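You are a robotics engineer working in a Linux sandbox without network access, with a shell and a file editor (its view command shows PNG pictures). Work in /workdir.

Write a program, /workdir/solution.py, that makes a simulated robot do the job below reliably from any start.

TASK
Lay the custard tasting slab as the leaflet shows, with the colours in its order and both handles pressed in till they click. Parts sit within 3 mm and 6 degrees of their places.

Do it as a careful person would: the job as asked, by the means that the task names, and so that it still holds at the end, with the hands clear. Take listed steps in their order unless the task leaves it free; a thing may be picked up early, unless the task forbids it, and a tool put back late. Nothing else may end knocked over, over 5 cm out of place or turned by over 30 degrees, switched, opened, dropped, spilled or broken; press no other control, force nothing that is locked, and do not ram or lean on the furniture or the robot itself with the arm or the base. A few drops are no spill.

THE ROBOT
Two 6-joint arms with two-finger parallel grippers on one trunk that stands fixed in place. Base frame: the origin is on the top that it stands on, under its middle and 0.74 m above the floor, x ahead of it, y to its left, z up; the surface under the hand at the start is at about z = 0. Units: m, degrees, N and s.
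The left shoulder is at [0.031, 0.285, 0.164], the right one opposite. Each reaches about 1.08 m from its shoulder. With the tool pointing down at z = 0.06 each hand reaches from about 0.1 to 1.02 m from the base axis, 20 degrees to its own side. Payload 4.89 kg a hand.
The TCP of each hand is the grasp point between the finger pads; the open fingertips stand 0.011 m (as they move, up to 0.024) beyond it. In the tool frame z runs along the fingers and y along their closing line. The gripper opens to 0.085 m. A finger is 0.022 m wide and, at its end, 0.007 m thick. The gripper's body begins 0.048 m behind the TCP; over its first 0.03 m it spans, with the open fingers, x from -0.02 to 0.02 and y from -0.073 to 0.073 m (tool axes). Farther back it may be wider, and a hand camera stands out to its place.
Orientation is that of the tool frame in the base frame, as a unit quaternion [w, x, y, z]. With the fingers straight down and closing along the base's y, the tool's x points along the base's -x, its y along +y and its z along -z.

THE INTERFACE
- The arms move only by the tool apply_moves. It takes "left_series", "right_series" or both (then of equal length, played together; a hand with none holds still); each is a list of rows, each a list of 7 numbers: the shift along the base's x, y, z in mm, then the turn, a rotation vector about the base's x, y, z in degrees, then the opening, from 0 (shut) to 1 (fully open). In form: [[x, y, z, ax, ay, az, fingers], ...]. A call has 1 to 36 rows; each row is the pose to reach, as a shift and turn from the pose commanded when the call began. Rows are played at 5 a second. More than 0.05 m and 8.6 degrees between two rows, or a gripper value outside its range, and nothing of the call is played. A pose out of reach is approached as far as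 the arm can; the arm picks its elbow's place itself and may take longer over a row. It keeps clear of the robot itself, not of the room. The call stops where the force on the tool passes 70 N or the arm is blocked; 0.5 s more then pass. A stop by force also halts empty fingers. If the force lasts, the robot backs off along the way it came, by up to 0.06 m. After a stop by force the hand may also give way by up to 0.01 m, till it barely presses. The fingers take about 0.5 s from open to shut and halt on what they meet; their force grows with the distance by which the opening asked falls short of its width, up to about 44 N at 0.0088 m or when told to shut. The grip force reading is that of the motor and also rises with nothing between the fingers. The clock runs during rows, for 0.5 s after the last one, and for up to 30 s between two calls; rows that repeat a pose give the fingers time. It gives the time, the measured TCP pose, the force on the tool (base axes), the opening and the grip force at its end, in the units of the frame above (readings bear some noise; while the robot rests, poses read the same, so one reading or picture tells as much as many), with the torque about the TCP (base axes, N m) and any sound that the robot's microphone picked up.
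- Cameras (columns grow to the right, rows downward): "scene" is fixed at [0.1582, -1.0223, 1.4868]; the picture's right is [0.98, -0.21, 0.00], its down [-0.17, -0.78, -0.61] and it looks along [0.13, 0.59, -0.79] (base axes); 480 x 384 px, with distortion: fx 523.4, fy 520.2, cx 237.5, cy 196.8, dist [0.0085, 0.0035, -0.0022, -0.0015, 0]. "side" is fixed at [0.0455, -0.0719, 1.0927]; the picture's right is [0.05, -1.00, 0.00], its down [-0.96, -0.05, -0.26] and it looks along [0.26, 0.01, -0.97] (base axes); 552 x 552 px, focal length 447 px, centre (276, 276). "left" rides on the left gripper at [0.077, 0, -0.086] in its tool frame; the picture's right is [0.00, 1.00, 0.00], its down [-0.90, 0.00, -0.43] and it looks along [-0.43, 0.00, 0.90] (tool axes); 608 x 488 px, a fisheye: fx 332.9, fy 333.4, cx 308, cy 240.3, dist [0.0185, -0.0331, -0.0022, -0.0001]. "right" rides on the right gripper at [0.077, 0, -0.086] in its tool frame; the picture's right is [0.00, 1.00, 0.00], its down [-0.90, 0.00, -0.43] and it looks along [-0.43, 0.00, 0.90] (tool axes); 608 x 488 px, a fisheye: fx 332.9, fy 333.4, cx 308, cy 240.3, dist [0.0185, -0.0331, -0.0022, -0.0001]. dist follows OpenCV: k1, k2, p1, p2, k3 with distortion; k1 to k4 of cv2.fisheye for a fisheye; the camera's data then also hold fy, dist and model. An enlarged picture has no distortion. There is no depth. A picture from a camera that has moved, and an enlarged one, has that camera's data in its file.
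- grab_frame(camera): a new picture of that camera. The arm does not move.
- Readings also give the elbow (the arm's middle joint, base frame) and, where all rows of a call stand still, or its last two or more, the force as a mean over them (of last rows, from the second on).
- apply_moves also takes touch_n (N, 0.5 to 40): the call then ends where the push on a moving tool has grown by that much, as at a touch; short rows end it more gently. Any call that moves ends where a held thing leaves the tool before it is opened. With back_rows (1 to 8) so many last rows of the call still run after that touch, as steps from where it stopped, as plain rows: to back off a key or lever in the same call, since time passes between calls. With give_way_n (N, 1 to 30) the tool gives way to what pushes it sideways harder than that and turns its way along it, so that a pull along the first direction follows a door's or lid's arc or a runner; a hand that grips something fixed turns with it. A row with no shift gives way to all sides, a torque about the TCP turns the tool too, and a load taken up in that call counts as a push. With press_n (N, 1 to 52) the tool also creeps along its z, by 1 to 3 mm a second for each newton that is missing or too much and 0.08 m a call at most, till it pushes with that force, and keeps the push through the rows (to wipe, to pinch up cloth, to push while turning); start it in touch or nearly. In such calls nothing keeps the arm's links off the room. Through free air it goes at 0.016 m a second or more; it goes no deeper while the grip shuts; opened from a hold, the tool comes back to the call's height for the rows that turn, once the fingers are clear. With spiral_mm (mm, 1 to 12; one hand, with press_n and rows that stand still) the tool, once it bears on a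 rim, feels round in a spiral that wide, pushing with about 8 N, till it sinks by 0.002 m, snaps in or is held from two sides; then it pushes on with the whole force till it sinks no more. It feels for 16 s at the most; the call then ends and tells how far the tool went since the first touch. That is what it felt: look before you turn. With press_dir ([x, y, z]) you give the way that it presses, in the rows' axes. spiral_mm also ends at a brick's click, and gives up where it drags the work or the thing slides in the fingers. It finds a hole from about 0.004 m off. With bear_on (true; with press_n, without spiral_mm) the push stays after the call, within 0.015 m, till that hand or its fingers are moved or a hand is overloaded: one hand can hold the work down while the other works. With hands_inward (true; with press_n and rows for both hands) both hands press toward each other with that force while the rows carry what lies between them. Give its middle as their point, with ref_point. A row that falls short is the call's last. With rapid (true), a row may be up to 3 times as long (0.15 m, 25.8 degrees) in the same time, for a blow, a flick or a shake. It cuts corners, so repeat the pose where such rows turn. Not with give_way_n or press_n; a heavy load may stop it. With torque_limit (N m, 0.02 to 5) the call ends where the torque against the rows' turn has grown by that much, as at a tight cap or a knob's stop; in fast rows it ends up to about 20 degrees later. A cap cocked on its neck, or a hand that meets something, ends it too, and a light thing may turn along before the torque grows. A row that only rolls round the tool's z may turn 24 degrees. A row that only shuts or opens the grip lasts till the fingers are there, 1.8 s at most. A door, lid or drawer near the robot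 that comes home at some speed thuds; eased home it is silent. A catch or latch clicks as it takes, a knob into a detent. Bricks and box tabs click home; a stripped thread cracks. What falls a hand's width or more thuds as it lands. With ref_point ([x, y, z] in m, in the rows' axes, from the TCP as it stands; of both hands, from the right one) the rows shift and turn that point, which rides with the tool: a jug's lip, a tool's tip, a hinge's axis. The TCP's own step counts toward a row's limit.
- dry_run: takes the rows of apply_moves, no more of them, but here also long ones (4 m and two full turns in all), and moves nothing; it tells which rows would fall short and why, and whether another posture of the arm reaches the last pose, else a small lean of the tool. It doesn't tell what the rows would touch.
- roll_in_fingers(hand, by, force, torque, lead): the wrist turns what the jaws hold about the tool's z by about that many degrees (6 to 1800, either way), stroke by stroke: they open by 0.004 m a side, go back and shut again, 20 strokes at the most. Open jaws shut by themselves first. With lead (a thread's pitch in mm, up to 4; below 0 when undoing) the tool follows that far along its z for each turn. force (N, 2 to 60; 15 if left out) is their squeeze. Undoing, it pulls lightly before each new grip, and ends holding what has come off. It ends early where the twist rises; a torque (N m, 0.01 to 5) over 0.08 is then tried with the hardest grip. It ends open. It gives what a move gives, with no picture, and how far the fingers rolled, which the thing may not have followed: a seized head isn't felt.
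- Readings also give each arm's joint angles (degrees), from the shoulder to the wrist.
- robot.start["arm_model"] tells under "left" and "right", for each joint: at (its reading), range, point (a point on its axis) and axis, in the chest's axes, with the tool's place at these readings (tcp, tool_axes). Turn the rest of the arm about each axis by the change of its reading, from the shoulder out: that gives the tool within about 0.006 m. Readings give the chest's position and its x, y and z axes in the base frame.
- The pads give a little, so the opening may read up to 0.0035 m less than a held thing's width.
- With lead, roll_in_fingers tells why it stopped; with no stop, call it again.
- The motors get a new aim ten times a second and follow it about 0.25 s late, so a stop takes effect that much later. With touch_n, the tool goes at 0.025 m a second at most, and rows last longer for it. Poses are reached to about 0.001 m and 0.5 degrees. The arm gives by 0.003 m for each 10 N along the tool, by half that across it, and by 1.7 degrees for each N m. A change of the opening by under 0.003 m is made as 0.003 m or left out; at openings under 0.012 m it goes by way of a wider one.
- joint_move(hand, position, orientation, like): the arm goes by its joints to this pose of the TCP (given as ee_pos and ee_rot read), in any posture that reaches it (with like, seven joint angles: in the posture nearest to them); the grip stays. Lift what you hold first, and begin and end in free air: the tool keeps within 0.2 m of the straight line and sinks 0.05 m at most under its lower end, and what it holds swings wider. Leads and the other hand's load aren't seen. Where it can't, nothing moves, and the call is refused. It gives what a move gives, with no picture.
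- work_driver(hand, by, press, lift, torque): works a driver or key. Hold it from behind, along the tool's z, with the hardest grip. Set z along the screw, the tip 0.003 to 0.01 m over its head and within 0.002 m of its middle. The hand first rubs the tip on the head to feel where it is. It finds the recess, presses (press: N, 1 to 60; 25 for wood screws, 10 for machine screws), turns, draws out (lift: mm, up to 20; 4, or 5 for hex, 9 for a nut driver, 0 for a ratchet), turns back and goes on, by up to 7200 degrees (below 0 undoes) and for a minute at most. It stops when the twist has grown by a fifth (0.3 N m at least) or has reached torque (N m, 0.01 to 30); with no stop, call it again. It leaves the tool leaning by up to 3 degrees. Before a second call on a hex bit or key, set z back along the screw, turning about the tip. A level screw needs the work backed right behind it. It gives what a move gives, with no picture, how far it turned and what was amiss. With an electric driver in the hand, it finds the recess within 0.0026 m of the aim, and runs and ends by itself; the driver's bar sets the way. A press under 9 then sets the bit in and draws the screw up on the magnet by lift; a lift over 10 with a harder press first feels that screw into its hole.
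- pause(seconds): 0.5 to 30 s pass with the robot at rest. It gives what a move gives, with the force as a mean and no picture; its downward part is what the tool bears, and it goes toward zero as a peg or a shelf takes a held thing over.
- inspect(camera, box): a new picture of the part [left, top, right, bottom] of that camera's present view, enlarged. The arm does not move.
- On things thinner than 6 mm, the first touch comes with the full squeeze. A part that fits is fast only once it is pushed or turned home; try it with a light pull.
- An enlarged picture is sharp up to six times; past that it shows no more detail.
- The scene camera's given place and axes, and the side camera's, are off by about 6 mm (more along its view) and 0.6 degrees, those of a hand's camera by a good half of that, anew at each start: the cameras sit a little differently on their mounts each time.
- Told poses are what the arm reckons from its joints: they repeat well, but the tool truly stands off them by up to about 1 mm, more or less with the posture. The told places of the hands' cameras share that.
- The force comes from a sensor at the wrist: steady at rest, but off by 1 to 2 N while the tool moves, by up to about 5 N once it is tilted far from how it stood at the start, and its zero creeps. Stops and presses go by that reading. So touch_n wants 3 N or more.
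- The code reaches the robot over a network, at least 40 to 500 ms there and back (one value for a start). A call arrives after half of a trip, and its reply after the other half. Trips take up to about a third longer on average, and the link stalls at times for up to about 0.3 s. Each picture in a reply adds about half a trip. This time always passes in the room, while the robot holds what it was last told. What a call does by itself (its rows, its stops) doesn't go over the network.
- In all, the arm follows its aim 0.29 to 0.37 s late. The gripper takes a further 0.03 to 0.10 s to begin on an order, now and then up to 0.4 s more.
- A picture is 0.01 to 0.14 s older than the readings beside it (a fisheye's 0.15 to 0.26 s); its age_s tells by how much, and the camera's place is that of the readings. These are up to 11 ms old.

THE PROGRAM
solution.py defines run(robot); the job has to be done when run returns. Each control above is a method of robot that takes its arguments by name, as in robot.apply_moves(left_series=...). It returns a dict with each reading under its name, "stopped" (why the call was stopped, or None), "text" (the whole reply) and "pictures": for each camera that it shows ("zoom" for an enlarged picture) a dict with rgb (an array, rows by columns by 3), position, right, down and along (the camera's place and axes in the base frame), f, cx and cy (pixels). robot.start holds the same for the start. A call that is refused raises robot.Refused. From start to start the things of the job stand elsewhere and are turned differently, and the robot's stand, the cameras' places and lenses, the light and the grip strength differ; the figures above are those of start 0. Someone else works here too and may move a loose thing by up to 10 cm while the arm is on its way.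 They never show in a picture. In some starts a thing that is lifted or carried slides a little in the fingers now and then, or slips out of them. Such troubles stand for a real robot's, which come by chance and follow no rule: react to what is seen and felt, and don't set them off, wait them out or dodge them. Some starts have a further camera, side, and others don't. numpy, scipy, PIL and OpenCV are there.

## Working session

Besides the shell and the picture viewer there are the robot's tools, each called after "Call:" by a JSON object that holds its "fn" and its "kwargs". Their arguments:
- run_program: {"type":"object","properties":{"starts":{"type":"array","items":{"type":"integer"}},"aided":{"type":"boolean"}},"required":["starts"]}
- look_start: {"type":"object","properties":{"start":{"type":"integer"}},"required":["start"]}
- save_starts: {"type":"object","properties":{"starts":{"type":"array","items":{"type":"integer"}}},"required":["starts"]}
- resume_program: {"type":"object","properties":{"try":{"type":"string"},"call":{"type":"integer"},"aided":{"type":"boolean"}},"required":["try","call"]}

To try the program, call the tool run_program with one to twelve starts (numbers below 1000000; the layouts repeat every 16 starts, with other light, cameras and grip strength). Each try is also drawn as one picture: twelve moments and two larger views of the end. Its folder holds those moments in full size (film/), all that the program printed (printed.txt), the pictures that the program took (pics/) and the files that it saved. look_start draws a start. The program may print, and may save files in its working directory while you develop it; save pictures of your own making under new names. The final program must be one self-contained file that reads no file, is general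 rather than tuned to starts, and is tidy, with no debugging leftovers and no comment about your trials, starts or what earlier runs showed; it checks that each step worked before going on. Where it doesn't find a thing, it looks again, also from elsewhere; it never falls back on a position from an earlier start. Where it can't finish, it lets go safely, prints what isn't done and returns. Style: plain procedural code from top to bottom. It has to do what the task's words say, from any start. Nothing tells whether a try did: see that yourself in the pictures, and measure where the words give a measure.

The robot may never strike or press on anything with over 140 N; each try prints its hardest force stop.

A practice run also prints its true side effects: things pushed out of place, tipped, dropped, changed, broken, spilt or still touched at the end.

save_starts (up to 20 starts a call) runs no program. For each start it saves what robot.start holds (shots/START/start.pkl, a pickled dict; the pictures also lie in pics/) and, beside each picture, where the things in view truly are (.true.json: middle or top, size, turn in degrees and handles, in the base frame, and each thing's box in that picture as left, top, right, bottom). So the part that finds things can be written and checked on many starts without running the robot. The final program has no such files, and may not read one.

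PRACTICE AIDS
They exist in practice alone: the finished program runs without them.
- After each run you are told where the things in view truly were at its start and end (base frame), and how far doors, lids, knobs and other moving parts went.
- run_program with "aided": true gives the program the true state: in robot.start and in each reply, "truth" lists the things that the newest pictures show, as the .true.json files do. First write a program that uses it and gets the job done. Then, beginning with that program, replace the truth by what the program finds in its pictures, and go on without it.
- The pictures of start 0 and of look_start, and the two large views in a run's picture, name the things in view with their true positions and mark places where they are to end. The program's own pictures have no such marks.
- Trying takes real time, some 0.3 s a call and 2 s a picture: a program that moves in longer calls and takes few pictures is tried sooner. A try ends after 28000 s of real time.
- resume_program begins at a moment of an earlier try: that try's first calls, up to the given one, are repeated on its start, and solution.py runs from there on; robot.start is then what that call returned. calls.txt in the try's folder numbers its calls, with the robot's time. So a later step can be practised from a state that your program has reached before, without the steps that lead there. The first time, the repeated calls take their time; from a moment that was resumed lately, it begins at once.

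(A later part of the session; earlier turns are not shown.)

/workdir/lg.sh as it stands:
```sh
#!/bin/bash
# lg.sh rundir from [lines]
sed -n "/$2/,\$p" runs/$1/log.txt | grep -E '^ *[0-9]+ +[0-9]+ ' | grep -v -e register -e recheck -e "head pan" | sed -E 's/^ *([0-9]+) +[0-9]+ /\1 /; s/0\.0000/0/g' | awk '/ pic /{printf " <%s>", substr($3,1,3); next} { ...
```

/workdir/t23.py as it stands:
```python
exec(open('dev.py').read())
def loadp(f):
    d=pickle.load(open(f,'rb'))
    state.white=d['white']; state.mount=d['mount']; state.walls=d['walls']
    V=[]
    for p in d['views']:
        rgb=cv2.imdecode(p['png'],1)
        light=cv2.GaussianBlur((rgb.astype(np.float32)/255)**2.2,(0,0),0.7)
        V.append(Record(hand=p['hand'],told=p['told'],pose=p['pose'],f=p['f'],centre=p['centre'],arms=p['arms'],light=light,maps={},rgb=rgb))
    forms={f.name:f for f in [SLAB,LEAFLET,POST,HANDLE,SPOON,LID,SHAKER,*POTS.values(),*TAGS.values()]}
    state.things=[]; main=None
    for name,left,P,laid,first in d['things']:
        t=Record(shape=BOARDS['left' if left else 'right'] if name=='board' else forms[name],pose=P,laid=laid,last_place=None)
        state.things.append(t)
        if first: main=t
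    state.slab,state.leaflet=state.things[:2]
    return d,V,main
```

```bash
cd /workdir && cat src/i_plan.py; cat src/g_motion.py
```

```text
# ---------------------------------------------------------------- choosing grips
# Every choice has a cost; one that cannot be done is None.

HANDING_OVER, PUTTING_ASIDE = 2.5, 8
ALL_ROUND, SLANTS, PLUMB = range(0, 360, 15), range(-45, 46, 15), (0,)


def leaning(poses):
    """The cost of the tool's tilt; a tilt along the closing line counts more."""
    tilt, roll = np.degrees([np.arccos(np.clip(-poses[..., 2, 2], -1, 1)), np.arcsin(np.clip(np.abs(poses[..., 2, 1]), 0, 1))])
    return np.where((tilt < 63) & (roll < 33), (tilt / 45) ** 2 + (roll / 25) ** 2, np.inf)


def grips(thing, poses):
    """The grips on a thing that keep the hand upright enough when the thing has one of these poses."""
    found, kind = [], thing.shape.kind

    def pinch(point, width, depths, leans, cost=0, axes=UPRIGHT, rolls=None, rod=False, final=True, shallow=False):
        # The fingertips reach so deep beyond the point; the hand rolls about the axes' z and leans away from it.
        # A shallow grip is deepened by touch; one that is not final cannot set the thing in its place.
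        point, up = np.multiply(point, MM), (poses[0] @ axes)[2]
        leanings = np.array([turn(Y, lean) @ DOWN for lean in leans])
        for roll in rolls or np.add(ALL_ROUND, np.degrees(np.arctan2(up[1], up[0]))):
            base = pose(point) @ axes @ turn(Z, roll)
            if leans in (ALL_ROUND, PLUMB):
                base = base @ turn(Y, np.degrees(np.arctan2(*(poses[0] @ base)[2, [0, 2]])))
            tools = base @ leanings
            for G, (rank, depth) in itertools.product(tools[np.isfinite(leaning(poses[:, None] @ tools).min(0))], enumerate(depths)):
                found.append(Record(pose=G @ shift(z=depth * MM - fingertip(width * MM)), point=point, width=width * MM,
                                    rod=axes[:3, 2] * (rod and abs(G[:3, 2] @ axes[:3, 2]) < 0.64), final=final and not shallow,
                                    cost=cost + 0.2 * rank + 1.4 * shallow, shallow=shallow, fits=None))

    if kind == 'pot':
        pinch((0, 0, 30), 56.2, [15], SLANTS)
        pinch((0, 0, 12), 52.5, [10], range(60, 301, 15), 1, final=False)
    elif kind == 'lid':
        pinch((0, 0, 24.5), 16, [7, 4], SLANTS)
        pinch((0, 0, 24.5), 16, [7, 4], (-90, -75, -60, 60, 75, 90), 0.5, final=False)
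        pinch((0, 0, 7.5), 56, [5, 2], ALL_ROUND, 1, final=False)
    elif kind == 'shaker':
        for z in (44, 30, 16):
            pinch((0, 0, z), 32.6, [12, 7], ALL_ROUND, (44 - z) / 150)
        pinch((0, 0, 30.6), 61.2, [10, 4], ALL_ROUND, 2, turn(X, 90), (0, 180), final=False)
    elif kind == 'tag':
        for x in (0, -13, 13):
            pinch((x, 0, 28), 3, [9, 4], SLANTS, abs(x) / 25, rolls=(0, 180))
            pinch((x, 0, 10), 3, [8, 3], range(60, 301, 15), 0.5, rolls=(0, 180), final=False)
        for off, (depths, shallow) in itertools.product(range(-20, 21, 2), (([7, 3], False), ([0.5, -0.5], True))):
            for point, width, rolls in (((off, 0, 18), 35.2, (0, 180)), ((0, 0, 18 + 0.8 * off), 43.6, (90, 270))):
                pinch(point, width, depths, (0, 180), 1 + abs(off) / 30, turn(X, 90), rolls, final=False, shallow=shallow)
    elif kind == 'spoon':
        for z in (2, 0, -6, -12, -18, -22, -26, -32, -38, -44, -50):
            pinch((0, 0, z), 8.8, [6, 3], ALL_ROUND, abs(z + 12) / 100 + 0.3 * (z > 0), rod=True, final=z > -30)
        for z in np.arange(-52, 3, 1.5):
            pinch((0, 0, z), 8.8, [1.5, 0], PLUMB, abs(z + 12) / 100, rod=True, shallow=True)
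    else:
        for slant in (0, -10, 10, -20, 20, -30, 30):
            depths = (np.array([9, 6, 4.2, 3.2]) - 11 * np.sin(np.radians(abs(slant)))) / np.cos(np.radians(slant))
            for y in (0, -10, 10, -19, 19):
                pinch((0, y, 0), 9, depths, (90 + slant, 270 + slant), abs(y) / 60, turn(X, 90), rod=True, final=abs(y) <= 10)
            for y in (-40, 40):
                pinch((0, y, -20), 9, depths, (90 + slant, 270 + slant), 1, rod=True, final=False)
        for y in (-40, 40):
            pinch((0, y, -34), 13.2, [8, 4], ALL_ROUND, 2, final=False)
    return found


def openings(grip):
    return [max(grip.width + spare, 13 * MM) for spare in (16 * MM, 8 * MM, 5 * MM)]


def fits(grip, thing):
    """Whether only the pads meet the thing."""
    if grip.fits is None:
        grip.fits = all(box_distances(thing.shape.skin, grip.pose, gripper(gap)).min() > 0.2 * MM
                        for gap in (grip.width + 3 * MM, *openings(grip)))
    return grip.fits


def cheapest(choices, least_costs, evaluate, enough=20):
    """Nearly the best of the choices, which are evaluated in the order of a cost that each has at least."""
    found = []
    for index in np.argsort(least_costs):
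        if least_costs[index] >= min((choice.cost for choice in found), default=np.inf) - 0.15 or len(found) == enough:
            break
        found += filter(None, [evaluate(choices[index])])
    return min(found, key=lambda choice: choice.cost, default=None)


def stretch(hand, position):
    return (np.linalg.norm(position - shoulder(hand)) / 0.9) ** 2


def access(hand, T, grip, scene):
    """The cost of working the fingers at a pose among the things, and how wide to open them."""
    key = hand, grip.width, tuple(T[:3].round(4).ravel())
    if key in scene.known:
        return scene.known[key]
    scene.known[key], arms = None, []
    backed = T @ shift(z=-BACK_OFF)
    for A in (T, backed, risen(backed, gripper(FULL_GAP)), shift(z=TRANSIT) @ T):
        arms.append(reach(hand, A, openings(grip)[0]))
        if arms[-1] is None or np.abs(arms[-1].joints - arms[0].joints).max() > 50 or arm_room(arms[-1], scene.points) < 0:
            return None
    if hand_room(scene.near, T, gripper(grip.width), MM) < 0.1 * MM:
        return None
    room, gap = max((min(hand_room(scene.near, T @ shift(z=-2 * MM), gripper(gap), 0.008), (gap - grip.width) / 2) + gap / 50, gap)
                    for gap in openings(grip))
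    room -= gap / 50
    if room < 1.5 * MM or any(hand_room(scene.points, arm.pose, arm.boxes, 0.01) < 4 * MM for arm in arms[1:]):
        return None
    apart = min(arms_apart(arm, stance(OTHER[hand], PARKED, FULL_GAP)) for arm in arms[::2])
    if apart < 3 * MM:
        return None
    margin = min(np.minimum(arm.joints - JOINT_LOW, JOINT_HIGH - arm.joints).min() for arm in arms)
    cost = leaning(T) + stretch(hand, T[:3, 3]) + (2 * MM / room) ** 2 + 1 / (1 + margin) + 2 * MM / apart + (arms[0].joints[5] / 400) ** 2
    scene.known[key] = Record(cost=cost, gap=gap)
    return scene.known[key]


def scene_round(position, thing):
    points = surroundings(thing)
    return Record(points=above(points, 0.03), near=points[np.linalg.norm(points - position, axis=1) < 0.2], known={})


def seats(job):
    """The poses in which a thing is in the job's place."""
    return np.array([state.slab.pose @ job.place @ turn(Z, yaw) for yaw in job.yaws])


def slab_spot(job):
    return apply(state.slab.pose, job.place[:3, 3] * (1, 1, 0))


def destination(thing, job):
    """What stands round the job's place, its seats, and the grips with which the thing might be set down there."""
    goals = seats(job)
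    there = scene_round(goals[0, :3, 3], thing)
    there.goals, there.grips = goals, [grip for grip in grips(thing, goals[:1]) if grip.final]
    there.least_costs = placing_leans(there.grips, goals) + [grip.cost for grip in there.grips]
    return there


def placing(hand, grip, there):
    """The best way to set a thing down with a grip."""
    def evaluate(goal):
        way = access(hand, goal @ grip.pose, grip, there)
        return way and Record(cost=way.cost, gap=way.gap, goal=goal)

    least = leaning(there.goals @ grip.pose) + stretch(hand, there.goals[0, :3, 3])
    return cheapest(there.goals, least, evaluate) if grip.final else None


def placing_leans(choices, goals):
    poses = np.array([grip.pose for grip in choices])
    return np.where([grip.final for grip in choices], leaning(goals[:, None] @ poses).min(0), np.inf)


def meeting_poses(giver, held, grip):
    """Poses in the air for a thing that one hand holds and the other is to take."""
    a, b = held.pose[:3, 2], grip.pose[:3, 2]
    between = pose(axes=np.array([unit(cross(b - a, a + b)), unit(b - a), unit(a + b)]).T)
    for x, y, yaw, pitch in itertools.product((0.24, 0.31), (0, -0.08, 0.08), (0, -25, 25), (0, -20, 20)):
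        yield shift(x, y, 0.16) @ turn(Y, pitch) @ turn(Z, yaw + 180 * (giver == 'right')) @ DOWN @ inverse(between)


def can_meet(giver, held, grip, T, points):
    arms = [reach(hand, T @ G @ shift(z=-back), FULL_GAP if back else width) for back in (0, 0.1)
            for hand, G, width in ((giver, held.pose, held.width), (OTHER[giver], grip.pose, grip.width))]
    return (all(arm and abs(arm.joints[5]) < 150 for arm in arms)
            and max(np.abs(arms[k].joints - arms[k + 2].joints).max() for k in (0, 1)) < 50
            and all(arm_room(arm, points) > 0.01 and hand_room(points, arm.pose, arm.boxes, 0.03) > 0.02 for arm in arms)
            and arms_apart(*arms[:2]) > 2 * MM)


def handing_over(giver, held, thing, there, near=None):
    """The best way to pass a thing to the other hand; with near, just where it is and with a grip much like that one."""
    def evaluate(grip):
        room = min(hands_apart(held.pose, gripper(a), grip.pose, gripper(b))
                   for a, b in ((held.width, openings(grip)[0]), (openings(held)[1], grip.width)))
        way = room > enough and fits(grip, thing) and placing(OTHER[giver], grip, there)
        for T in () if not way else [thing.pose] if near else meeting_poses(giver, held, grip):
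            if can_meet(giver, held, grip, T, there.points):
                return Record(cost=HANDING_OVER + grip.cost + way.cost + (3 * MM / room) ** 2, grip=grip, pose=T)
        return None

    poses, enough = np.array([grip.pose for grip in there.grips]), (1.5 if near else 3) * MM
    suited = np.abs(poses[:, :3, 2] @ held.pose[:3, 2]) < np.cos(np.radians(55))
    if near:
        suited &= (poses[:, :3, :3] * near.pose[:3, :3]).sum(1).min(1) > np.cos(np.radians(35))
    pads = box_points(np.eye(4), gripper(there.grips[0].width)[[0, 4]], LATTICE)[0][::3]
    pads = pads @ poses[suited, :3, :3].transpose(0, 2, 1) + poses[suited, None, :3, 3]
    rooms = np.zeros(len(poses))
    rooms[suited] = box_distances(pads.reshape(-1, 3), held.pose, gripper(held.width)).reshape(pads.shape[:2]).min(1)
    least = HANDING_OVER + there.least_costs + stretch(OTHER[giver], there.goals[0, :3, 3]) + (3 * MM / np.maximum(rooms, MM)) ** 2
    return cheapest(there.grips, np.where(rooms > enough, least, np.inf), evaluate, 5)


def mistrust(poses):
    """The cost of tool poses that are much like those at which a pick has failed."""
    cost = 0
    for failed in state.failed_grips:
        likeness = np.abs((poses[..., :3, :3] * failed[:3, :3]).sum(-2)).min(-1)
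        cost += 1.5 * np.exp(12 * (likeness - 1) - (np.linalg.norm(poses[..., :3, 3] - failed[:3, 3], axis=-1) / 0.02) ** 2)
    return cost


def plan_pick(thing, job):
    """The best hand and grip to pick a thing up with, so that it gets to its place directly, by a hand-over or by way of the table."""
    choices, here, there = grips(thing, thing.pose[None]), scene_round(middle(thing), thing), destination(thing, job)

    def evaluate(choice):
        hand, grip, onward = choice
        T = thing.pose @ grip.pose
        first = fits(grip, thing) and access(hand, T, grip, here)
        then = first and onward(hand, grip)
        return then and Record(cost=grip.cost + mistrust(T) + first.cost + then.cost, hand=hand, grip=grip, gap=first.gap)

    if not choices:
        return None
    poses = thing.pose @ np.array([grip.pose for grip in choices])
    picking = leaning(poses) + mistrust(poses) + [grip.cost for grip in choices]
    ways, least, spot = [], [], there.goals[0, :3, 3]
    for hand in HANDS:
        for onward, cost in ((lambda hand, grip: placing(hand, grip, there), placing_leans(choices, there.goals) + stretch(hand, spot)),
                             (lambda hand, grip: handing_over(hand, grip, thing, there), HANDING_OVER + 0.3 + stretch(OTHER[hand], spot)),
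                             (lambda hand, grip: Record(cost=PUTTING_ASIDE), PUTTING_ASIDE)):
            ways += [(hand, grip, onward) for grip in choices]
            least += [picking + stretch(hand, middle(thing)) + cost]
    return cheapest(ways, np.concatenate(least), evaluate)


def push_starts(thing, points):
    """Poses for the shut fingertips close beside the thing, each with directions to push in."""
    skin = apply(thing.pose, thing.shape.skin)
    for point in skin[rng.integers(len(skin), size=8000)]:
        facing, (spin, depth, width) = turn(Z, rng.uniform(0, 360)), rng.choice([(0, 11, 7), (90, 7, 11)])
        behind = shift(-(depth + 4) * MM, rng.uniform(3 - width, width - 3) * MM, fingertip(0) - 2 * MM)
        T = pose(point) @ facing @ behind @ turn(Z, spin) @ DOWN
        if box_distances(skin, T, gripper(0)).min() > 2 * MM and hand_room(points, T, gripper(0)) > 0.6 * MM:
            for slant in (0, -6, 6, -15, 15, -28, 28):
                yield T, (facing @ turn(Z, slant))[:3, 0]


def plan_push(thing):
    """A hand, a pose for its shut fingertips beside the thing, and a shift that slides the thing to a freer spot or at least nudges it."""
    form, points = thing.shape, surroundings(thing)
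    core = apply(thing.pose, form.skin - np.clip(form.skin - form.middle, -3 * MM, 3 * MM))[::3]
    higher = above(points, apply(thing.pose, form.corners)[:, 2].min() + 3 * MM)
    solids, ground_plan = cKDTree(higher), cKDTree(higher[:, :2])
    least_room = min(2 * MM, solids.query(core)[0].min() / 2)

    def is_open(offset):
        return solids.query(core + offset)[0].min() > least_room and cdist([middle(thing) + offset], TABLE_SPOTS).min() < 0.05

    def freedom(offset):
        return np.minimum(ground_plan.query((core + offset)[:, :2])[0], 0.03).mean() - 0.03 * np.linalg.norm(offset)

    pushes = []
    for T, direction in itertools.islice(push_starts(thing, points), 500):
        line = np.arange(0.005, 0.15, 0.005)[:, None] * direction
        line = list(itertools.takewhile(lambda offset: hand_room(points, pose(offset) @ T, gripper(0)) > 0.6 * MM, line))
        if len(line) > 3:
            offset = max(list(itertools.takewhile(is_open, line))[3:], key=freedom, default=0 * Z)
            off_centre = abs(cross(middle(thing) - T[:3, 3], direction)[2])
            pushes.append((freedom(offset) - 0.05 * off_centre - 0.2 * T[2, 3] + rng.normal(0, MM), T, offset if offset.any() else line[3]))
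    hands = sorted(HANDS, key=lambda hand: stretch(hand, middle(thing)))
    for (_, T, offset), hand, spin in itertools.product(sorted(pushes, key=lambda push: -push[0]), hands, (0, 180)):
        arms = (reach(hand, pose(moved + lift * Z) @ T @ turn(Z, spin), 0) for moved in (0 * Z, offset) for lift in (0, TRANSIT))
        if all(arm and abs(arm.joints[5]) < 140 and arm_room(arm, points) > 0 for arm in arms):
            return Record(hand=hand, pose=T @ turn(Z, spin), offset=offset)
    return None




# ---------------------------------------------------------------- moving the arms
# state.holds tells for each hand that holds a thing how it does so: its pose is that of the tool in the thing's frame.

def tool(hand):
    w, x, y, z = state.reply[hand + '_ee_rot']
    return pose(state.reply[hand + '_ee_pos'], Rotation.from_quat([x, y, z, w]).as_matrix())


def opening(hand):
    return round(state.reply[hand + '_grip_width'], 4)


def load(hand):
    hold = state.holds.get(hand)
    return apply(inverse(hold.pose), hold.thing.shape.corners) if hold else None


def present(hand, loaded=True):
    joints = solve(hand, tool(hand))
    if joints is None:
        joints = np.delete(state.reply[hand + '_joint angles'], 2)
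    return stance(hand, joints, opening(hand), load(hand) if loaded else None)


def has_hold(hand, width):
    return max(state.gaps[hand] + 1.3 * MM, width - min(width / 4 + MM, 5 * MM)) < opening(hand) < width + 3 * MM


def send(hand, moves, **options):
    """Plays shifts and turns as one call, and keeps track of what the hands hold."""
    rows = [[*map(float, offset / MM), *map(float, rotation), state.gaps[hand] / FULL_GAP] for offset, rotation in moves]
    try:
        state.reply = state.robot.apply_moves(**{hand + '_series': rows}, **options)
    except state.robot.Refused as refusal:
        raise Mishap(f'a move was refused: {refusal}') from None
    dev_reply(hand, rows, options)  # dev
    state.clicks += 'snap' in state.reply['text'] or 'click' in state.reply['text']
    for holder, hold in list(state.holds.items()):
        hold.thing.pose = tool(holder) @ inverse(hold.pose)
        if not has_hold(holder, hold.width):
            del state.holds[holder]
            lose(hold.thing)
            raise Mishap(f'the {hold.thing.shape.name} slipped out')


def play(hand, poses, **options):
    """Moves the tool through the poses, and tells whether a touch ended the move."""
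    while poses:
        moves = list(itertools.takewhile(lambda move: np.linalg.norm(move[1]) < 150, (difference(tool(hand), T) for T in poses[:36])))
        send(hand, moves, **options)
        if state.reply['stopped'] and 'touch_n' in options:
            return True
        offset, rotation = difference(tool(hand), poses[len(moves) - 1])
        if state.reply['stopped'] or np.linalg.norm(offset) > 0.012 or np.linalg.norm(rotation) > 4:
            raise Mishap(f'the {hand} arm did not get through: {state.reply["stopped"] or "it fell short"}')
        poses = poses[len(moves):]
    return False


def glide(hand, T, step=0.02, **options):
    """Moves the tool along a straight line, and tells whether a touch ended the move."""
    start = tool(hand)
    offset, rotation = difference(start, T)
    count = int(max(np.linalg.norm(offset) / step, np.linalg.norm(rotation) / 4)) + 1
    return play(hand, [displaced(start, offset * k / count, rotation * k / count) for k in range(1, count + 1)], **options)


def approach(hand, T):
    """Moves the tool slowly along a line that ought to be free."""
    if glide(hand, T, 0.006, touch_n=6) and np.linalg.norm(difference(tool(hand), T)[0]) > 2 * MM:
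        raise Mishap(f'the {hand} hand touched something on its way')


def settle(hand, T):
    for _ in range(3):
        offset, rotation = difference(tool(hand), T)
        if np.linalg.norm(offset) > 0.35 * MM or np.linalg.norm(rotation) > 0.3:
            glide(hand, T)


def set_fingers(hand, gap):
    state.gaps[hand] = gap
    send(hand, [(np.zeros(3), np.zeros(3))])


def travel(hand, T):
    """Takes the tool to a pose through free air, with an empty hand wide open; the other arm gives way if it must."""
    gap = opening(hand) if hand in state.holds else FULL_GAP
    last = reach(hand, T, gap, load(hand))
    if last is None:
        raise Mishap(f'the {hand} arm cannot reach its goal')
    first = stance(hand, present(hand).joints, gap, load(hand))
    poses = route(first, last, present(OTHER[hand]), gap, load(hand))
    if poses is None and OTHER[hand] not in state.holds and not is_parked(OTHER[hand]) and np.abs(last.joints - PARKED).max() > 1:
        park(OTHER[hand])
        poses = route(first, last, present(OTHER[hand]), gap, load(hand))
    if poses is None:
        raise Mishap(f'the {hand} arm finds no free way')
    if hand not in state.holds:
        state.gaps[hand] = FULL_GAP
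    play(hand, poses + [T, T])


def is_parked(hand):
    return np.abs(present(hand).joints - PARKED).max() < 2


def park(hand):
    if not is_parked(hand):
        travel(hand, forward(hand, PARKED)[0])


def make_room(hand, poses):
    """Parks the other arm if it is near where this one is about to work, or would be shut in by it."""
    other = present(OTHER[hand])
    retreat = [stance(other.hand, joints, FULL_GAP) for joints in np.linspace(other.joints, PARKED, 6)[:-1]]
    arms = filter(None, [reach(hand, T, FULL_GAP, load(hand)) for T in poses])
    if any(arms_apart(arm, other) < 0.03 for arm in arms for other in retreat):
        park(OTHER[hand])


def withdraw(hand):
    """Brings a hand out from among the things: an empty one along its fingers first, then upward."""
    if hand not in state.holds:
        glide(hand, tool(hand) @ shift(z=-BACK_OFF), 0.012)
        glide(hand, risen(tool(hand), gripper(FULL_GAP)))
    else:
        glide(hand, risen(tool(hand), present(hand).boxes), 0.012)
```

```bash
cd /workdir && ls runs/020_start2 | head -60; cat t30.py; ./lg.sh runs/020_start2 'brown' 60
```

```text
001_leaflet_leaflet.jpg
001_leaflet_leaflet.pkl
002_slab_slab.jpg
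002_slab_slab.pkl
003_survey_slab.jpg
003_survey_slab.pkl
004_slab_slab.jpg
004_slab_slab.pkl
005_survey_slab.jpg
005_survey_slab.pkl
006_pre_yellow_pot.jpg
006_pre_yellow_pot.pkl
007_survey_slab.jpg
007_survey_slab.pkl
008_survey_slab.jpg
008_survey_slab.pkl
009_pre_yellow_pot.jpg
009_pre_yellow_pot.pkl
010_hold_yellow_pot.jpg
010_hold_yellow_pot.pkl
011_hold_yellow_pot.jpg
011_hold_yellow_pot.pkl
012_hold_yellow_pot.jpg
012_hold_yellow_pot.pkl
013_done_yellow_pot.jpg
013_done_yellow_pot.pkl
014_pre_brown_pot.jpg
014_pre_brown_pot.pkl
015_survey_slab.jpg
015_survey_slab.pkl
016_pre_brown_pot.jpg
016_pre_brown_pot.pkl
017_survey_slab.jpg
017_survey_slab.pkl
018_survey_slab.jpg
018_survey_slab.pkl
019_survey_slab.jpg
019_survey_slab.pkl
020_pre_brown_pot.jpg
020_pre_brown_pot.pkl
021_hold_brown_pot.jpg
021_hold_brown_pot.pkl
022_hold_brown_pot.jpg
022_hold_brown_pot.pkl
023_hold_brown_pot.jpg
023_hold_brown_pot.pkl
024_hold_brown_pot.jpg
024_hold_brown_pot.pkl
025_hold_brown_pot.jpg
025_hold_brown_pot.pkl
026_hold_brown_pot.jpg
026_hold_brown_pot.pkl
027_hold_brown_pot.jpg
027_hold_brown_pot.pkl
028_hold_brown_pot.jpg
028_hold_brown_pot.pkl
029_hold_brown_pot.jpg
029_hold_brown_pot.pkl
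calls.txt
film
exec(open('t23.py').read())
# usage: run:num[:kind[:radius]] ...  crops round the main thing (or nearest of a kind to xyz)
ims=[]; N=int(sys.argv[1]); cols=int(sys.argv[2])
for a in sys.argv[3:]:
    run,num,*rest=a.split(':'); f=glob.glob(f'runs/{run}/{int(num):03d}_*.pkl')[0]
    d,V,t=loadp(f)
    if d['T'] is not None: t.pose=d['T']
    r=float(rest[0]) if rest else .07
    c=np.array([float(x) for x in rest[1].split(',')]) if len(rest)>1 and rest[1] else middle(t)
    for k,v in enumerate(V):
        if len(rest)>2 and str(k) not in rest[2]: continue
        im=draw(v,[x for x in state.things if x.pose is not None and (x is t or np.linalg.norm(middle(x)-c)<r+x.shape.radius)],(c,r,N),dot=.6)
        cv2.putText(im,f'{run[-2:]}:{num}',(2,12),0,0.45,(0,0,255),1); ims.append(im)
mont(ims,cols,'v/m.png')
sed: can't read runs/runs/020_start2/log.txt: No such file or directory
```

```bash
cd /workdir && ./lg.sh 020_start2 'JOB brown' 70; OMP_NUM_THREADS=1 python t30.py 480 2 020_start2:20:0.06 020_start2:21:0.06 020_start2:22:0.06:'':0
```

```text
374 JOB brown pot at -35 mm
374 plan brown pot [0.362 0.375 0.0273] (left 0.724 [0 0 0.0300] 0.0722 0.287)
384 pregrasp brown pot 0.815 mm[0.3 -0.3 -0.1] deg[0.5 -0.9 0.2] <014>
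390 at mm[0.0 0.0 0.3] deg[-0.2 0.4 -0.1] (-0.500 0.400 -0.100) False
392 grip left brown pot 0.0547 0.0562 (-1.3 0.700 2.7)
395    | left 7 stopped in row 7 (left hand): the held thing left the tool; the commanded pose is now the measured one
395 MISHAP brown pot at -35 mm the brown pot slipped out <015>
414 plan brown pot [0.365 0.368 0.0272] (left 0.723 [0 0 0.0300] 0.0722 0.242)
428 pregrasp brown pot 0.860 mm[0.2 0.3 0.1] deg[0.5 -0.7 0.0] <016>
434 at mm[-0.6 0.0 -0.5] deg[0.3 -0.2 0.0] (-0.200 0.500 -0.500) False
436 grip left brown pot 0.0547 0.0562 (0 0.400 -0.300)
454 DROP
454 MISHAP brown pot at -35 mm let fall <017> <018>
505 plan brown pot [0.241 0.417 0.0369] None
551 push down mm[-0.0 -0.1 0.3] deg[-0.2 0.1 -0.1] (0.100 0.400 0) False
556 push end mm[-56.5 32.7 -0.6] deg[0.0 0.0 0.0] (0.200 0.100 -0.100) [-0.0562 0.0327 0]
558 MISHAP brown pot at -35 mm no grip on the brown pot is free <019>
596 plan brown pot [0.184 0.383 0.0269] (left 5.1 [0 0 0.0120] 0.0685 34.7)
607 pregrasp brown pot 0.883 mm[-2.0 0.5 0.1] deg[0.1 0.3 0.8] <020>
613 at mm[0.1 0.2 -0.5] deg[-0.2 -0.3 0.2] (0.300 -2.5 -2.5) False
616 grip left brown pot 0.0521 0.0525 (0.300 -1.8 -2.0)
619 carry left None 3.1
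633 hold brown pot 0.371 mm[1.3 -0.3 2.3] deg[0.2 1.4 0.4]
633 hold again 0.421 mm[1.3 -0.3 2.3] deg[0.2 1.4 0.4] <021>
633 MISHAP brown pot at -35 mm the brown pot was not made out in the hand
633 carry left None 3.1
638 hold brown pot 0.402 mm[1.8 -0.2 2.8] deg[0.0 3.3 0.1]
638 hold again 0.452 mm[1.8 -0.2 2.8] deg[0.0 3.3 0.1] <022>
638 MISHAP brown pot at -35 mm the brown pot was not made out in the hand
638 carry left None 3.1
643 hold brown pot 0.397 mm[1.4 -0.3 2.4] deg[0.2 1.9 0.3]
643 hold again 0.449 mm[4.3 -1.4 7.6] deg[-1.0 15.8 -1.0] <023>
643 MISHAP brown pot at -35 mm the brown pot was not made out in the hand
643 carry left None 3.1
648 hold brown pot 0.405 mm[1.6 -0.2 3.2] deg[0.2 2.9 0.5]
648 hold again 0.455 mm[1.6 -0.2 3.2] deg[0.2 2.9 0.5] <024>
648 MISHAP brown pot at -35 mm the brown pot was not made out in the hand
648 carry left None 3.1
653 hold brown pot 0.375 mm[1.6 -0.2 2.8] deg[0.2 2.1 0.3]
653 hold again 0.439 mm[3.7 -1.2 7.8] deg[-0.5 16.4 -0.6] <025>
653 MISHAP brown pot at -35 mm the brown pot was not made out in the hand
653 carry left None 3.1
658 hold brown pot 0.425 mm[1.4 -0.7 3.7] deg[0.2 0.5 0.3]
658 hold again 0.475 mm[1.4 -0.7 3.7] deg[0.2 0.5 0.3] <026>
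658 MISHAP brown pot at -35 mm the brown pot was not made out in the hand
658 carry left None 3.1
663 hold brown pot 0.384 mm[1.5 -0.3 2.3] deg[0.0 4.0 0.1]
663 hold again 0.436 mm[4.1 -1.4 7.5] deg[-0.6 14.2 -0.6] <027>
663 MISHAP brown pot at -35 mm the brown pot was not made out in the hand
663 carry left None 3.1
668 hold brown pot 0.379 mm[1.1 -0.3 2.9] deg[0.2 1.9 0.4]
668 hold again 0.429 mm[1.1 -0.3 2.9] deg[0.2 1.9 0.4] <028>
668 MISHAP brown pot at -35 mm the brown pot was not made out in the hand
668 carry left None 3.1
673 hold brown pot 0.386 mm[1.7 -0.4 3.1] deg[0.3 2.5 0.5]
673 hold again 0.438 mm[3.5 -1.4 7.5] deg[-0.6 16.9 -0.4] <029>
673 MISHAP brown pot at -35 mm the brown pot was not made out in the hand
```

View /workdir/v/m.png

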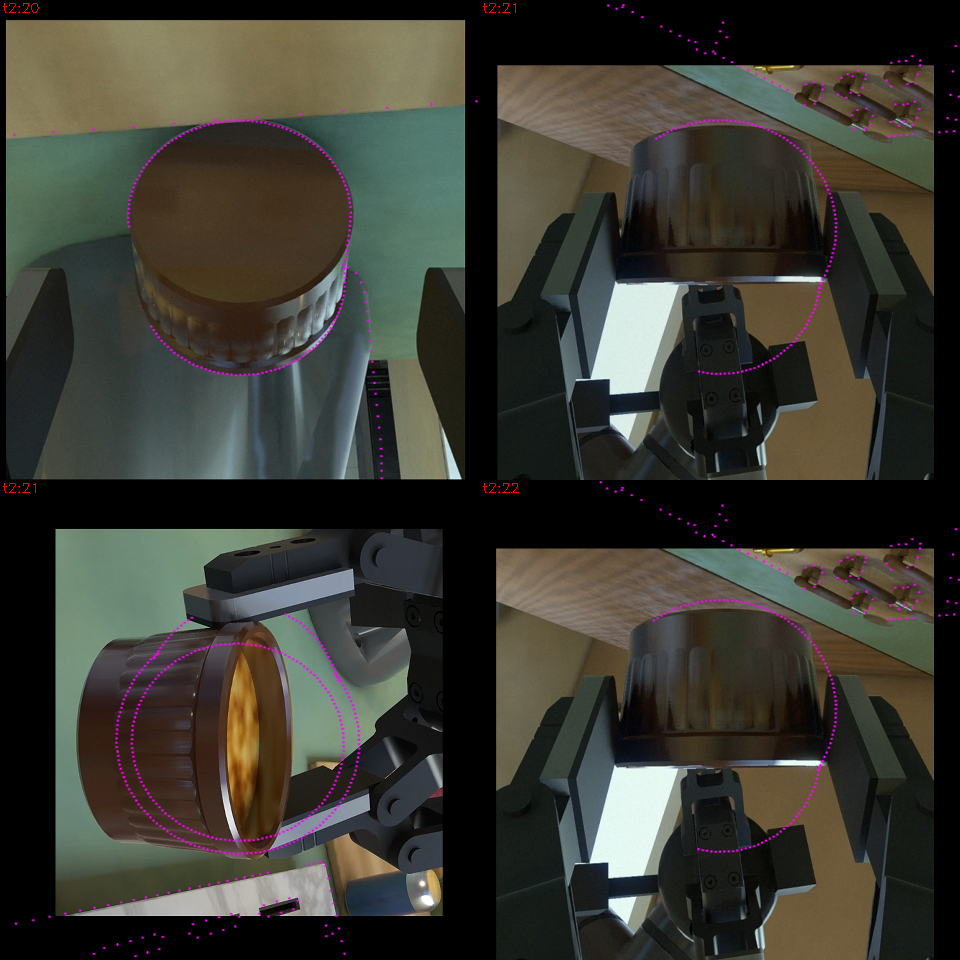

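```bash
cd /workdir && cp -r src src_bak7 && cat t23.py && cat src/z_dev.py && cat src/x_side.py && cat src/d_vision.py
```

```text
exec(open('dev.py').read())
def loadp(f):
    d=pickle.load(open(f,'rb'))
    state.white=d['white']; state.mount=d['mount']; state.walls=d['walls']
    V=[]
    for p in d['views']:
        rgb=cv2.imdecode(p['png'],1)
        light=cv2.GaussianBlur((rgb.astype(np.float32)/255)**2.2,(0,0),0.7)
        V.append(Record(hand=p['hand'],told=p['told'],pose=p['pose'],f=p['f'],centre=p['centre'],arms=p['arms'],light=light,maps={},rgb=rgb))
    forms={f.name:f for f in [SLAB,LEAFLET,POST,HANDLE,SPOON,LID,SHAKER,*POTS.values(),*TAGS.values()]}
    state.things=[]; main=None
    for name,left,P,laid,first in d['things']:
        t=Record(shape=BOARDS['left' if left else 'right'] if name=='board' else forms[name],pose=P,laid=laid,last_place=None)
        state.things.append(t)
        if first: main=t
    state.slab,state.leaflet=state.things[:2]
    return d,V,main


import time as _time
_dev = Record(n=0, t0=_time.time(), file=None)


def _fmt(a):
    if isinstance(a, (list, tuple)):
        return '(' + ' '.join(map(_fmt, a)) + ')'
    if isinstance(a, np.ndarray):
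        return '[' + ' '.join(map(_fmt, a.ravel())) + ']'
    if isinstance(a, (float, np.floating)):
        return '%.4f' % a if abs(a) < 0.1 else '%.3f' % a if abs(a) < 1 else '%.1f' % a
    return str(a)


def dev_log(*a):
    a = list(a)
    for i in range(len(a) - 1):
        if all(isinstance(x, np.ndarray) and x.shape == (3,) for x in a[i:i + 2]) and a[0] not in ('calibrate',):
            a[i] = 'mm[%.1f %.1f %.1f]' % tuple(a[i] * 1000)
            a[i + 1] = 'deg[%.1f %.1f %.1f]' % tuple(a[i + 1])
    with open('log.txt', 'a') as f:
        f.write('%4.0f %4.0f %s\n' % (state.reply['t'], _time.time() - _dev.t0, ' '.join(map(_fmt, a))))


def dev_reply(hand, rows, options):
    r = state.reply
    lines = [l for l in r['text'].split('\n') if not l.startswith(('stops so far', 'left_', 'right_', 'chest', 't:', 'truth', 'left joints', 'right joints', 'stopped in', 'head pan'))]
    if r['stopped'] and 'as much as was asked' not in r['stopped']:
        lines.append(r['stopped'])
    if any(lines):
        dev_log('   |', hand, len(rows), ' / '.join(l[:200] for l in lines))


def dev_views(tag, views, things, T=None):
    import pickle
    _dev.n += 1
    ims = []
    for view in views:
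        im = np.uint8(np.clip(view.light, 0, 1) ** (1 / 2.2) * 255)[:, :, ::-1].copy()
        for k, t in enumerate(things):
            P = T if k == 0 and T is not None else t.pose
            if P is None or not (np.abs(project(view, apply(P, t.shape.skin[::20])) - 304) < 304).all(1).any():
                continue
            for u in project(view, outline(view, t, P)[0]):
                if 0 <= u[0] < 607 and 0 <= u[1] < 607:
                    cv2.circle(im, (int(u[0] * 16), int(u[1] * 16)), 11, (255, 0, 255) if 'pink' not in t.shape.name else (255, 255, 0), -1, cv2.LINE_AA, 4)
        ims.append(cv2.resize(im, (608, 608)))
    name = '%03d_%s_%s' % (_dev.n, tag, things[0].shape.name.replace(' ', '_'))
    cv2.imwrite(name + '.jpg', np.hstack(ims), [cv2.IMWRITE_JPEG_QUALITY, 88])
    dump = dict(views=[dict(hand=v.hand, told=v.told, pose=v.pose, f=v.f, centre=v.centre, arms=v.arms, png=v.png) for v in views], T=T, white=state.white, mount=state.mount,
                things=[(t.shape.name, t.shape is BOARDS['left'], t.pose, t.laid, t is things[0]) for t in state.things], walls=state.walls,
                holds={h: {k: v for k, v in vars(x).items() if k != 'thing'} for h, x in state.holds.items()}, tools={h: tool(h) for h in HANDS})
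    pickle.dump(dump, open(name + '.pkl', 'wb'))
    dev_log('   pic', name)


_make_view = make_view


def make_view(hand, picture, arms):
    view = _make_view(hand, picture, arms)
    view.png = cv2.imencode('.webp', picture['rgb'], [cv2.IMWRITE_WEBP_QUALITY, 98])[1]
    return view


_found = []


def dev_found(*a):
    _found.append(a)


# practice only: pots and lids alone, each let fall on its side or head once
_list_jobs, _carry = list_jobs, carry


def list_jobs(order):
    return _list_jobs(order)[2:10]


def carry(hand, job):
    if not getattr(job, 'dropped', False):
        job.dropped = True
        hold = state.holds[hand]
        for _ in range(300):
            at = middle(hold.thing) * (1, 1, 0) + (*rng.normal(0, 0.03, 2), 0.17)
            T = pose(at) @ turn(Z, rng.uniform(0, 360)) @ turn(Y, rng.uniform(75, 100)) @ inverse(pose(axes=hold.pose[:3, :3])) @ pose(axes=hold.pose[:3, :3]) @ pose(axes=hold.pose[:3, :3])
            arms = [reach(hand, shift(z=z) @ T, FULL_GAP) for z in (0, -0.05)]
            if all(arm and arm_room(arm, surroundings()) > 0 and hand_room(surroundings(), arm.pose, arm.boxes) > 0.015 and abs(arm.joints[5]) < 120 for arm in arms):
                break
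        make_room(hand, [T])
        travel(hand, T)
        glide(hand, shift(z=-0.05) @ T)
        thing = hold.thing
        release(hand, FULL_GAP)
        lose(thing)
        glide(hand, T)
        dev_log('DROP')
        raise Mishap('let fall')
    _carry(hand, job)


def inspect_slab(jobs):
    pass

# ---------------------------------------------------------------- fitting shapes to pictures

STEPS = 20


def make_view(hand, picture, arms):
    """An enlarged picture with its camera, and both arms as they stood."""
    told = pose(picture['position'], np.array([picture['right'], picture['down'], picture['along']]).T)
    light = cv2.GaussianBlur((picture['rgb'].astype(np.float32) / 255) ** 2.2, (0, 0), 0.7)
    return Record(hand=hand, told=told, pose=told @ state.mount[hand], f=picture['f'], light=light, arms=arms, maps={},
                  centre=np.array([picture['cx'], picture['cy']]) - 0.5)


def project(view, points):
    local = (points - view.pose[:3, 3]) @ view.pose[:3, :3]
    return local[..., :2] / np.maximum(local[..., 2:], 0.01) * view.f + view.centre


def sample(image, pixels, border=cv2.BORDER_CONSTANT):
    """The image at rows of pixels; not a number outside it."""
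    return cv2.remap(image, np.float32(pixels), None, cv2.INTER_LINEAR, borderMode=border, borderValue=(np.nan,) * 4)


def crossings(points, eye, planes, firsts):
    """Where the lines from the points (0) to the eye (1) enter and leave each convex solid."""
    depth = points @ planes[:, :3].T + planes[:, 3]
    rate = depth - (planes[:, :3] @ eye + planes[:, 3]) + 1e-12
    at = depth / rate
    return (np.maximum.reduceat(np.where(rate > 0, at, -9), firsts, axis=1),
            np.minimum.reduceat(np.where(rate < 0, at, 9), firsts, axis=1))


def hidden(view, points, thing):
    """Which points the arms and the other things hide."""
    eye, result = view.pose[:3, 3], np.zeros(len(points), bool)
    rays = unit(points - eye)
    for arm in view.arms.values():
        a, b = apply(inverse(arm.pose), points)[:, None], apply(inverse(arm.pose), eye)
        margin = 0.8 * arm.boxes[:, 6:] + MM / 2
        near, far = (arm.boxes[:, :3] - margin - a) / (b - a), (arm.boxes[:, 3:6] + margin - a) / (b - a)
        enter, leave = np.minimum(near, far).max(2), np.maximum(near, far).min(2)
        result |= ((leave > np.maximum(enter, 0)) & (enter < 0.8)).any(1)
        depths = np.clip(rays @ (arm.balls - eye).T, 0, np.linalg.norm(points - eye, axis=1)[:, None])
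        result |= (np.linalg.norm(eye + depths[..., None] * rays[:, None] - arm.balls, axis=2) < 0.06).any(1)
    for other in state.things:
        if other is not thing and other.pose is not None:
            near = np.linalg.norm(np.cross(apply(other.pose, other.shape.middle) - eye, rays), axis=1) < other.shape.radius
            if near.any():
                back = inverse(other.pose)
                enter, leave = crossings(apply(back, points[near]), apply(back, eye), other.shape.planes, other.shape.firsts)
                result[near] |= (leave > np.maximum(enter, 0.008)).any(1)
    return result


def outline(view, thing, T):
    """Points along the thing's visible outlines, with their outward normals in the picture and their colours."""
    form, eye = thing.shape, view.pose[:3, 3]
    scale = np.linalg.norm(apply(T, form.middle) - eye) / view.f
    spacing = max(4, (form.radius / 30) / scale)
    points, normals, owners = [], [], []
    for index, (vertices, _) in enumerate(form.pieces):
        world = apply(T, vertices)
        pixels = project(view, world)
        loop = cv2.convexHull(np.float32(pixels), returnPoints=False)[:, 0]
        loop = np.append(loop, loop[0])
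        sides = np.diff(pixels[loop], axis=0)
        run = np.append(0, np.cumsum(np.hypot(*sides.T) + 1e-9))
        at = np.arange(min(spacing, run[-1]) / 2, run[-1], spacing)[:400]
        side = np.searchsorted(run, at) - 1
        share = ((at - run[side]) / (run[side + 1] - run[side]))[:, None]
        points.append(world[loop[side]] * (1 - share) + world[loop[side + 1]] * share)
        normals.append(unit(sides[side, ::-1] * (1, -1)))
        owners.append(np.full(len(at), index))
    points, normals, owners = np.vstack(points), np.vstack(normals), np.concatenate(owners)
    colours = np.array([colour for _, colour in form.pieces])
    solids = colours[:len(form.firsts)]
    beside = points + 0.3 * MM * normals @ view.pose[:3, :2].T
    enter, leave = crossings(apply(inverse(T), beside), apply(inverse(T), eye), form.planes, form.firsts)
    covered = (leave > enter) & ((colours[owners, None] == solids) | (leave > 0.008))
    shown = ~covered.any(1)
    shown[shown] = ~hidden(view, points[shown], thing)
    return points[shown], normals[shown], colours[owners[shown]]


def edge_profiles(view, thing, T, reach):
    """Lines across the thing's outlines: their points, directions and steps, and along each the marks of an edge."""
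    points, normals, colours = outline(view, thing, T)
    pixels = project(view, points)
    inside = ((pixels > 3) & (pixels < np.array(view.light.shape[1::-1]) - 4)).all(1)
    if not inside.any():
        return None
    points, normals, colours, pixels = points[inside], normals[inside], colours[inside], pixels[inside]
    scale = (points - view.pose[:3, 3]) @ view.pose[:3, 2] / view.f
    step = np.maximum(max(reach / STEPS, MM / 8) / scale, 0.5)[:, None, None]
    lines = pixels[:, None] + np.arange(-STEPS - 6, STEPS + 7)[:, None] * step * normals[:, None]
    along = normals[:, None, ::-1] * (1, -1) * 1.5
    light = sum(sample(view.light, lines + k * along, cv2.BORDER_REPLICATE) for k in (-1, 0, 1)) / 3
    rise = light[:, 8:-4] - light[:, 4:-8]
    change = rise / (cv2.blur(light, (13, 1))[:, 6:-6] + 0.01)
    shade = change.mean(2)
    contrast = np.sqrt(shade ** 2 + 6 * ((change - shade[..., None]) ** 2).sum(2))
    score = contrast / (contrast + 0.3) * ((colours != 'dark')[:, None] | (shade > 0))
    for colour in set(colours) & set(TINTS) - {'dark', 'marble', 'paper'}:
        chance = cv2.blur(sample(colour_map(view, colour), lines[colours == colour], cv2.BORDER_REPLICATE), (5, 1))
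        drop = np.clip(chance[:, 2:-10] - chance[:, 10:-2], -0.2, 0.5)
        score[colours == colour] *= 0.8 + 0.4 * drop if colour in ('steel', 'glass') else 0.35 + 1.3 * drop
    across = np.c_[normals, -(normals * (pixels - view.centre)).sum(1) / view.f] @ view.pose[:3, :3].T
    return points, across, step.ravel() * scale, score, np.linalg.norm(rise, axis=2)


def all_profiles(views, thing, T, reach):
    found = [profiles for profiles in (edge_profiles(view, thing, T, reach) for view in views) if profiles]
    return [np.concatenate(column) for column in zip(*found)] if sum(len(f[0]) for f in found) >= 12 else None


def nearest_edges(steps, score, rise, reach):
    """For each line, the offset of its likeliest edge and that edge's score."""
    places, row = np.arange(-STEPS, STEPS + 1), np.arange(len(score))
    best = np.argmax(score * np.exp(-0.7 * (places / np.maximum(reach / steps, 4)[:, None]) ** 2), axis=1).clip(4, 2 * STEPS - 4)
    steepest = np.argmax(rise[row[:, None], best[:, None] + np.arange(-3, 4)], axis=1) - 3
    sharp = np.abs(steepest) < 3
    before, top, after = (np.where(sharp, rise[row, best + steepest + k], score[row, best + k]) for k in (-1, 0, 1))
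    between = np.clip((before - after) / (before - 2 * top + after - 1e-9), -1, 1) / 2
    return (places[best] + steepest * sharp + between) * steps, score[row, best]


def boldest_step(rows, steps, score, reach, stiffness, pull):
    """The change of pose that puts the most edge under the outlines, found by narrowing random trials."""
    mean, spread = np.zeros(6), np.linalg.inv(stiffness + rows.T @ rows / len(rows) * 12 / reach ** 2)
    padded, row = np.pad(score, ((0, 0), (1, 1))), np.arange(len(rows))
    for _ in range(10):
        trials = np.vstack([mean, np.zeros(6), rng.multivariate_normal(mean, spread, 200, method='eigh')])
        places = np.clip(trials @ rows.T / steps + STEPS + 1.5, 0, 2 * STEPS + 2).astype(int)
        merit = padded[row, places].mean(1) - 0.004 * ((trials - pull) @ stiffness * (trials - pull)).sum(1)
        best = trials[np.argsort(-merit)[:16]]
        mean, spread = best.mean(0), 0.3 * spread + 0.7 * np.cov(best.T)
    return best[0]


def robust_step(rows, offsets, score, reach, stiffness, pull):
    """The change of the unknowns that best explains the edges' offsets, against a spring toward pull."""
    step, trust = np.zeros(rows.shape[1]), np.clip(score / 0.3, 0, 1) ** 2
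    for spread in reach * np.array([0.8, 0.5, 0.35, 0.25]):
        weights = trust / (1 + ((offsets - rows @ step) / max(spread, 0.4 * MM)) ** 2) ** 2 / (0.8 * MM) ** 2
        step = np.linalg.solve((rows.T * weights) @ rows + stiffness, (rows.T * weights) @ offsets + stiffness @ pull)
    return step


def springs(millimetres, degrees, axes=np.eye(3)):
    """The stiffness of a belief in a pose that is unsure by so much along and about the axes."""
    both = np.kron(np.eye(2), axes)
    return both @ np.diag(np.r_[np.ones(3) * millimetres * MM, np.ones(3) * np.radians(degrees)] ** -2.0) @ both.T


def fit(thing, views, guess, stiffness, reaches=(6, 3), pivot=None):
    """The pose near the guess at which the thing's outlines lie on the pictures' edges, and the share of them that do."""
    T, pivot = guess, shift(*(thing.shape.middle if pivot is None else pivot))
    for turn_number, reach in enumerate(np.array([*reaches, 1.5, 1]) * MM):
        profiles = all_profiles(views, thing, T, reach)
        if profiles is None:
            return guess, 0.0
        points, across, steps, score, rise = profiles
        rows = np.c_[across, np.cross(points - (T @ pivot)[:3, 3], across)]
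        offset, rotation = difference(T @ pivot, guess @ pivot)
        pull = np.r_[offset, np.radians(rotation)]
        if turn_number < len(reaches):
            step = boldest_step(rows, steps, score, reach, stiffness, pull)
        else:
            offsets, score = nearest_edges(steps, score, rise, reach)
            step = robust_step(rows, offsets, score, reach, stiffness, pull)
        T = displaced(T @ pivot, step[:3], np.degrees(step[3:])) @ inverse(pivot)
    return T, float(np.mean((np.abs(offsets - rows @ step) < np.maximum(0.6 * MM, 2.5 * steps)) * np.clip(score / 0.3, 0, 1)))


def best_fit(thing, views, guesses, *settings):
    return max((fit(thing, views, guess, *settings) for guess in guesses), key=lambda result: result[1])


def calibrate(hand, views, slab):
    """Fits the camera's place on the hand and the slab's pose together; gives the share of outlines that agree."""
    stiffness = np.zeros((12, 12))
    stiffness[:6, :6], stiffness[6:, 6:] = springs((50, 50, 0.5), (0.1, 0.1, 20)), springs(5, 0.6)
    for reach in np.array([8, 5, 3, 2, 1.3, 1]) * MM:
        found = []
        for view in views:
            profiles = all_profiles([view], slab, slab.pose, 1.5 * reach)
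            if profiles is None:
                return 0.0
            (points, across), axes = profiles[:2], view.pose[:3, :3]
            found.append(np.c_[across, np.cross(points - slab.pose[:3, 3], across), -across @ axes,
                               -np.cross(points - view.pose[:3, 3], across) @ axes, np.transpose(nearest_edges(*profiles[2:], reach))])
        found = np.vstack(found)
        offset, rotation = difference(state.mount[hand], np.eye(4))
        pull = np.r_[0, 0, SLAB_TOP * MM - slab.pose[2, 3], cross(slab.pose[:3, 2], Z), offset, np.radians(rotation)]
        step = robust_step(found[:, :12], found[:, 12], found[:, 13], reach, stiffness, pull)
        slab.pose = displaced(slab.pose, step[:3], np.degrees(step[3:6]))
        state.mount[hand] = state.mount[hand] @ displaced(np.eye(4), step[6:9], np.degrees(step[9:]))
        for view in views:
            view.pose = view.told @ state.mount[hand]
    return float(np.mean(np.abs(found[:, 12]) < 0.6 * MM))
```

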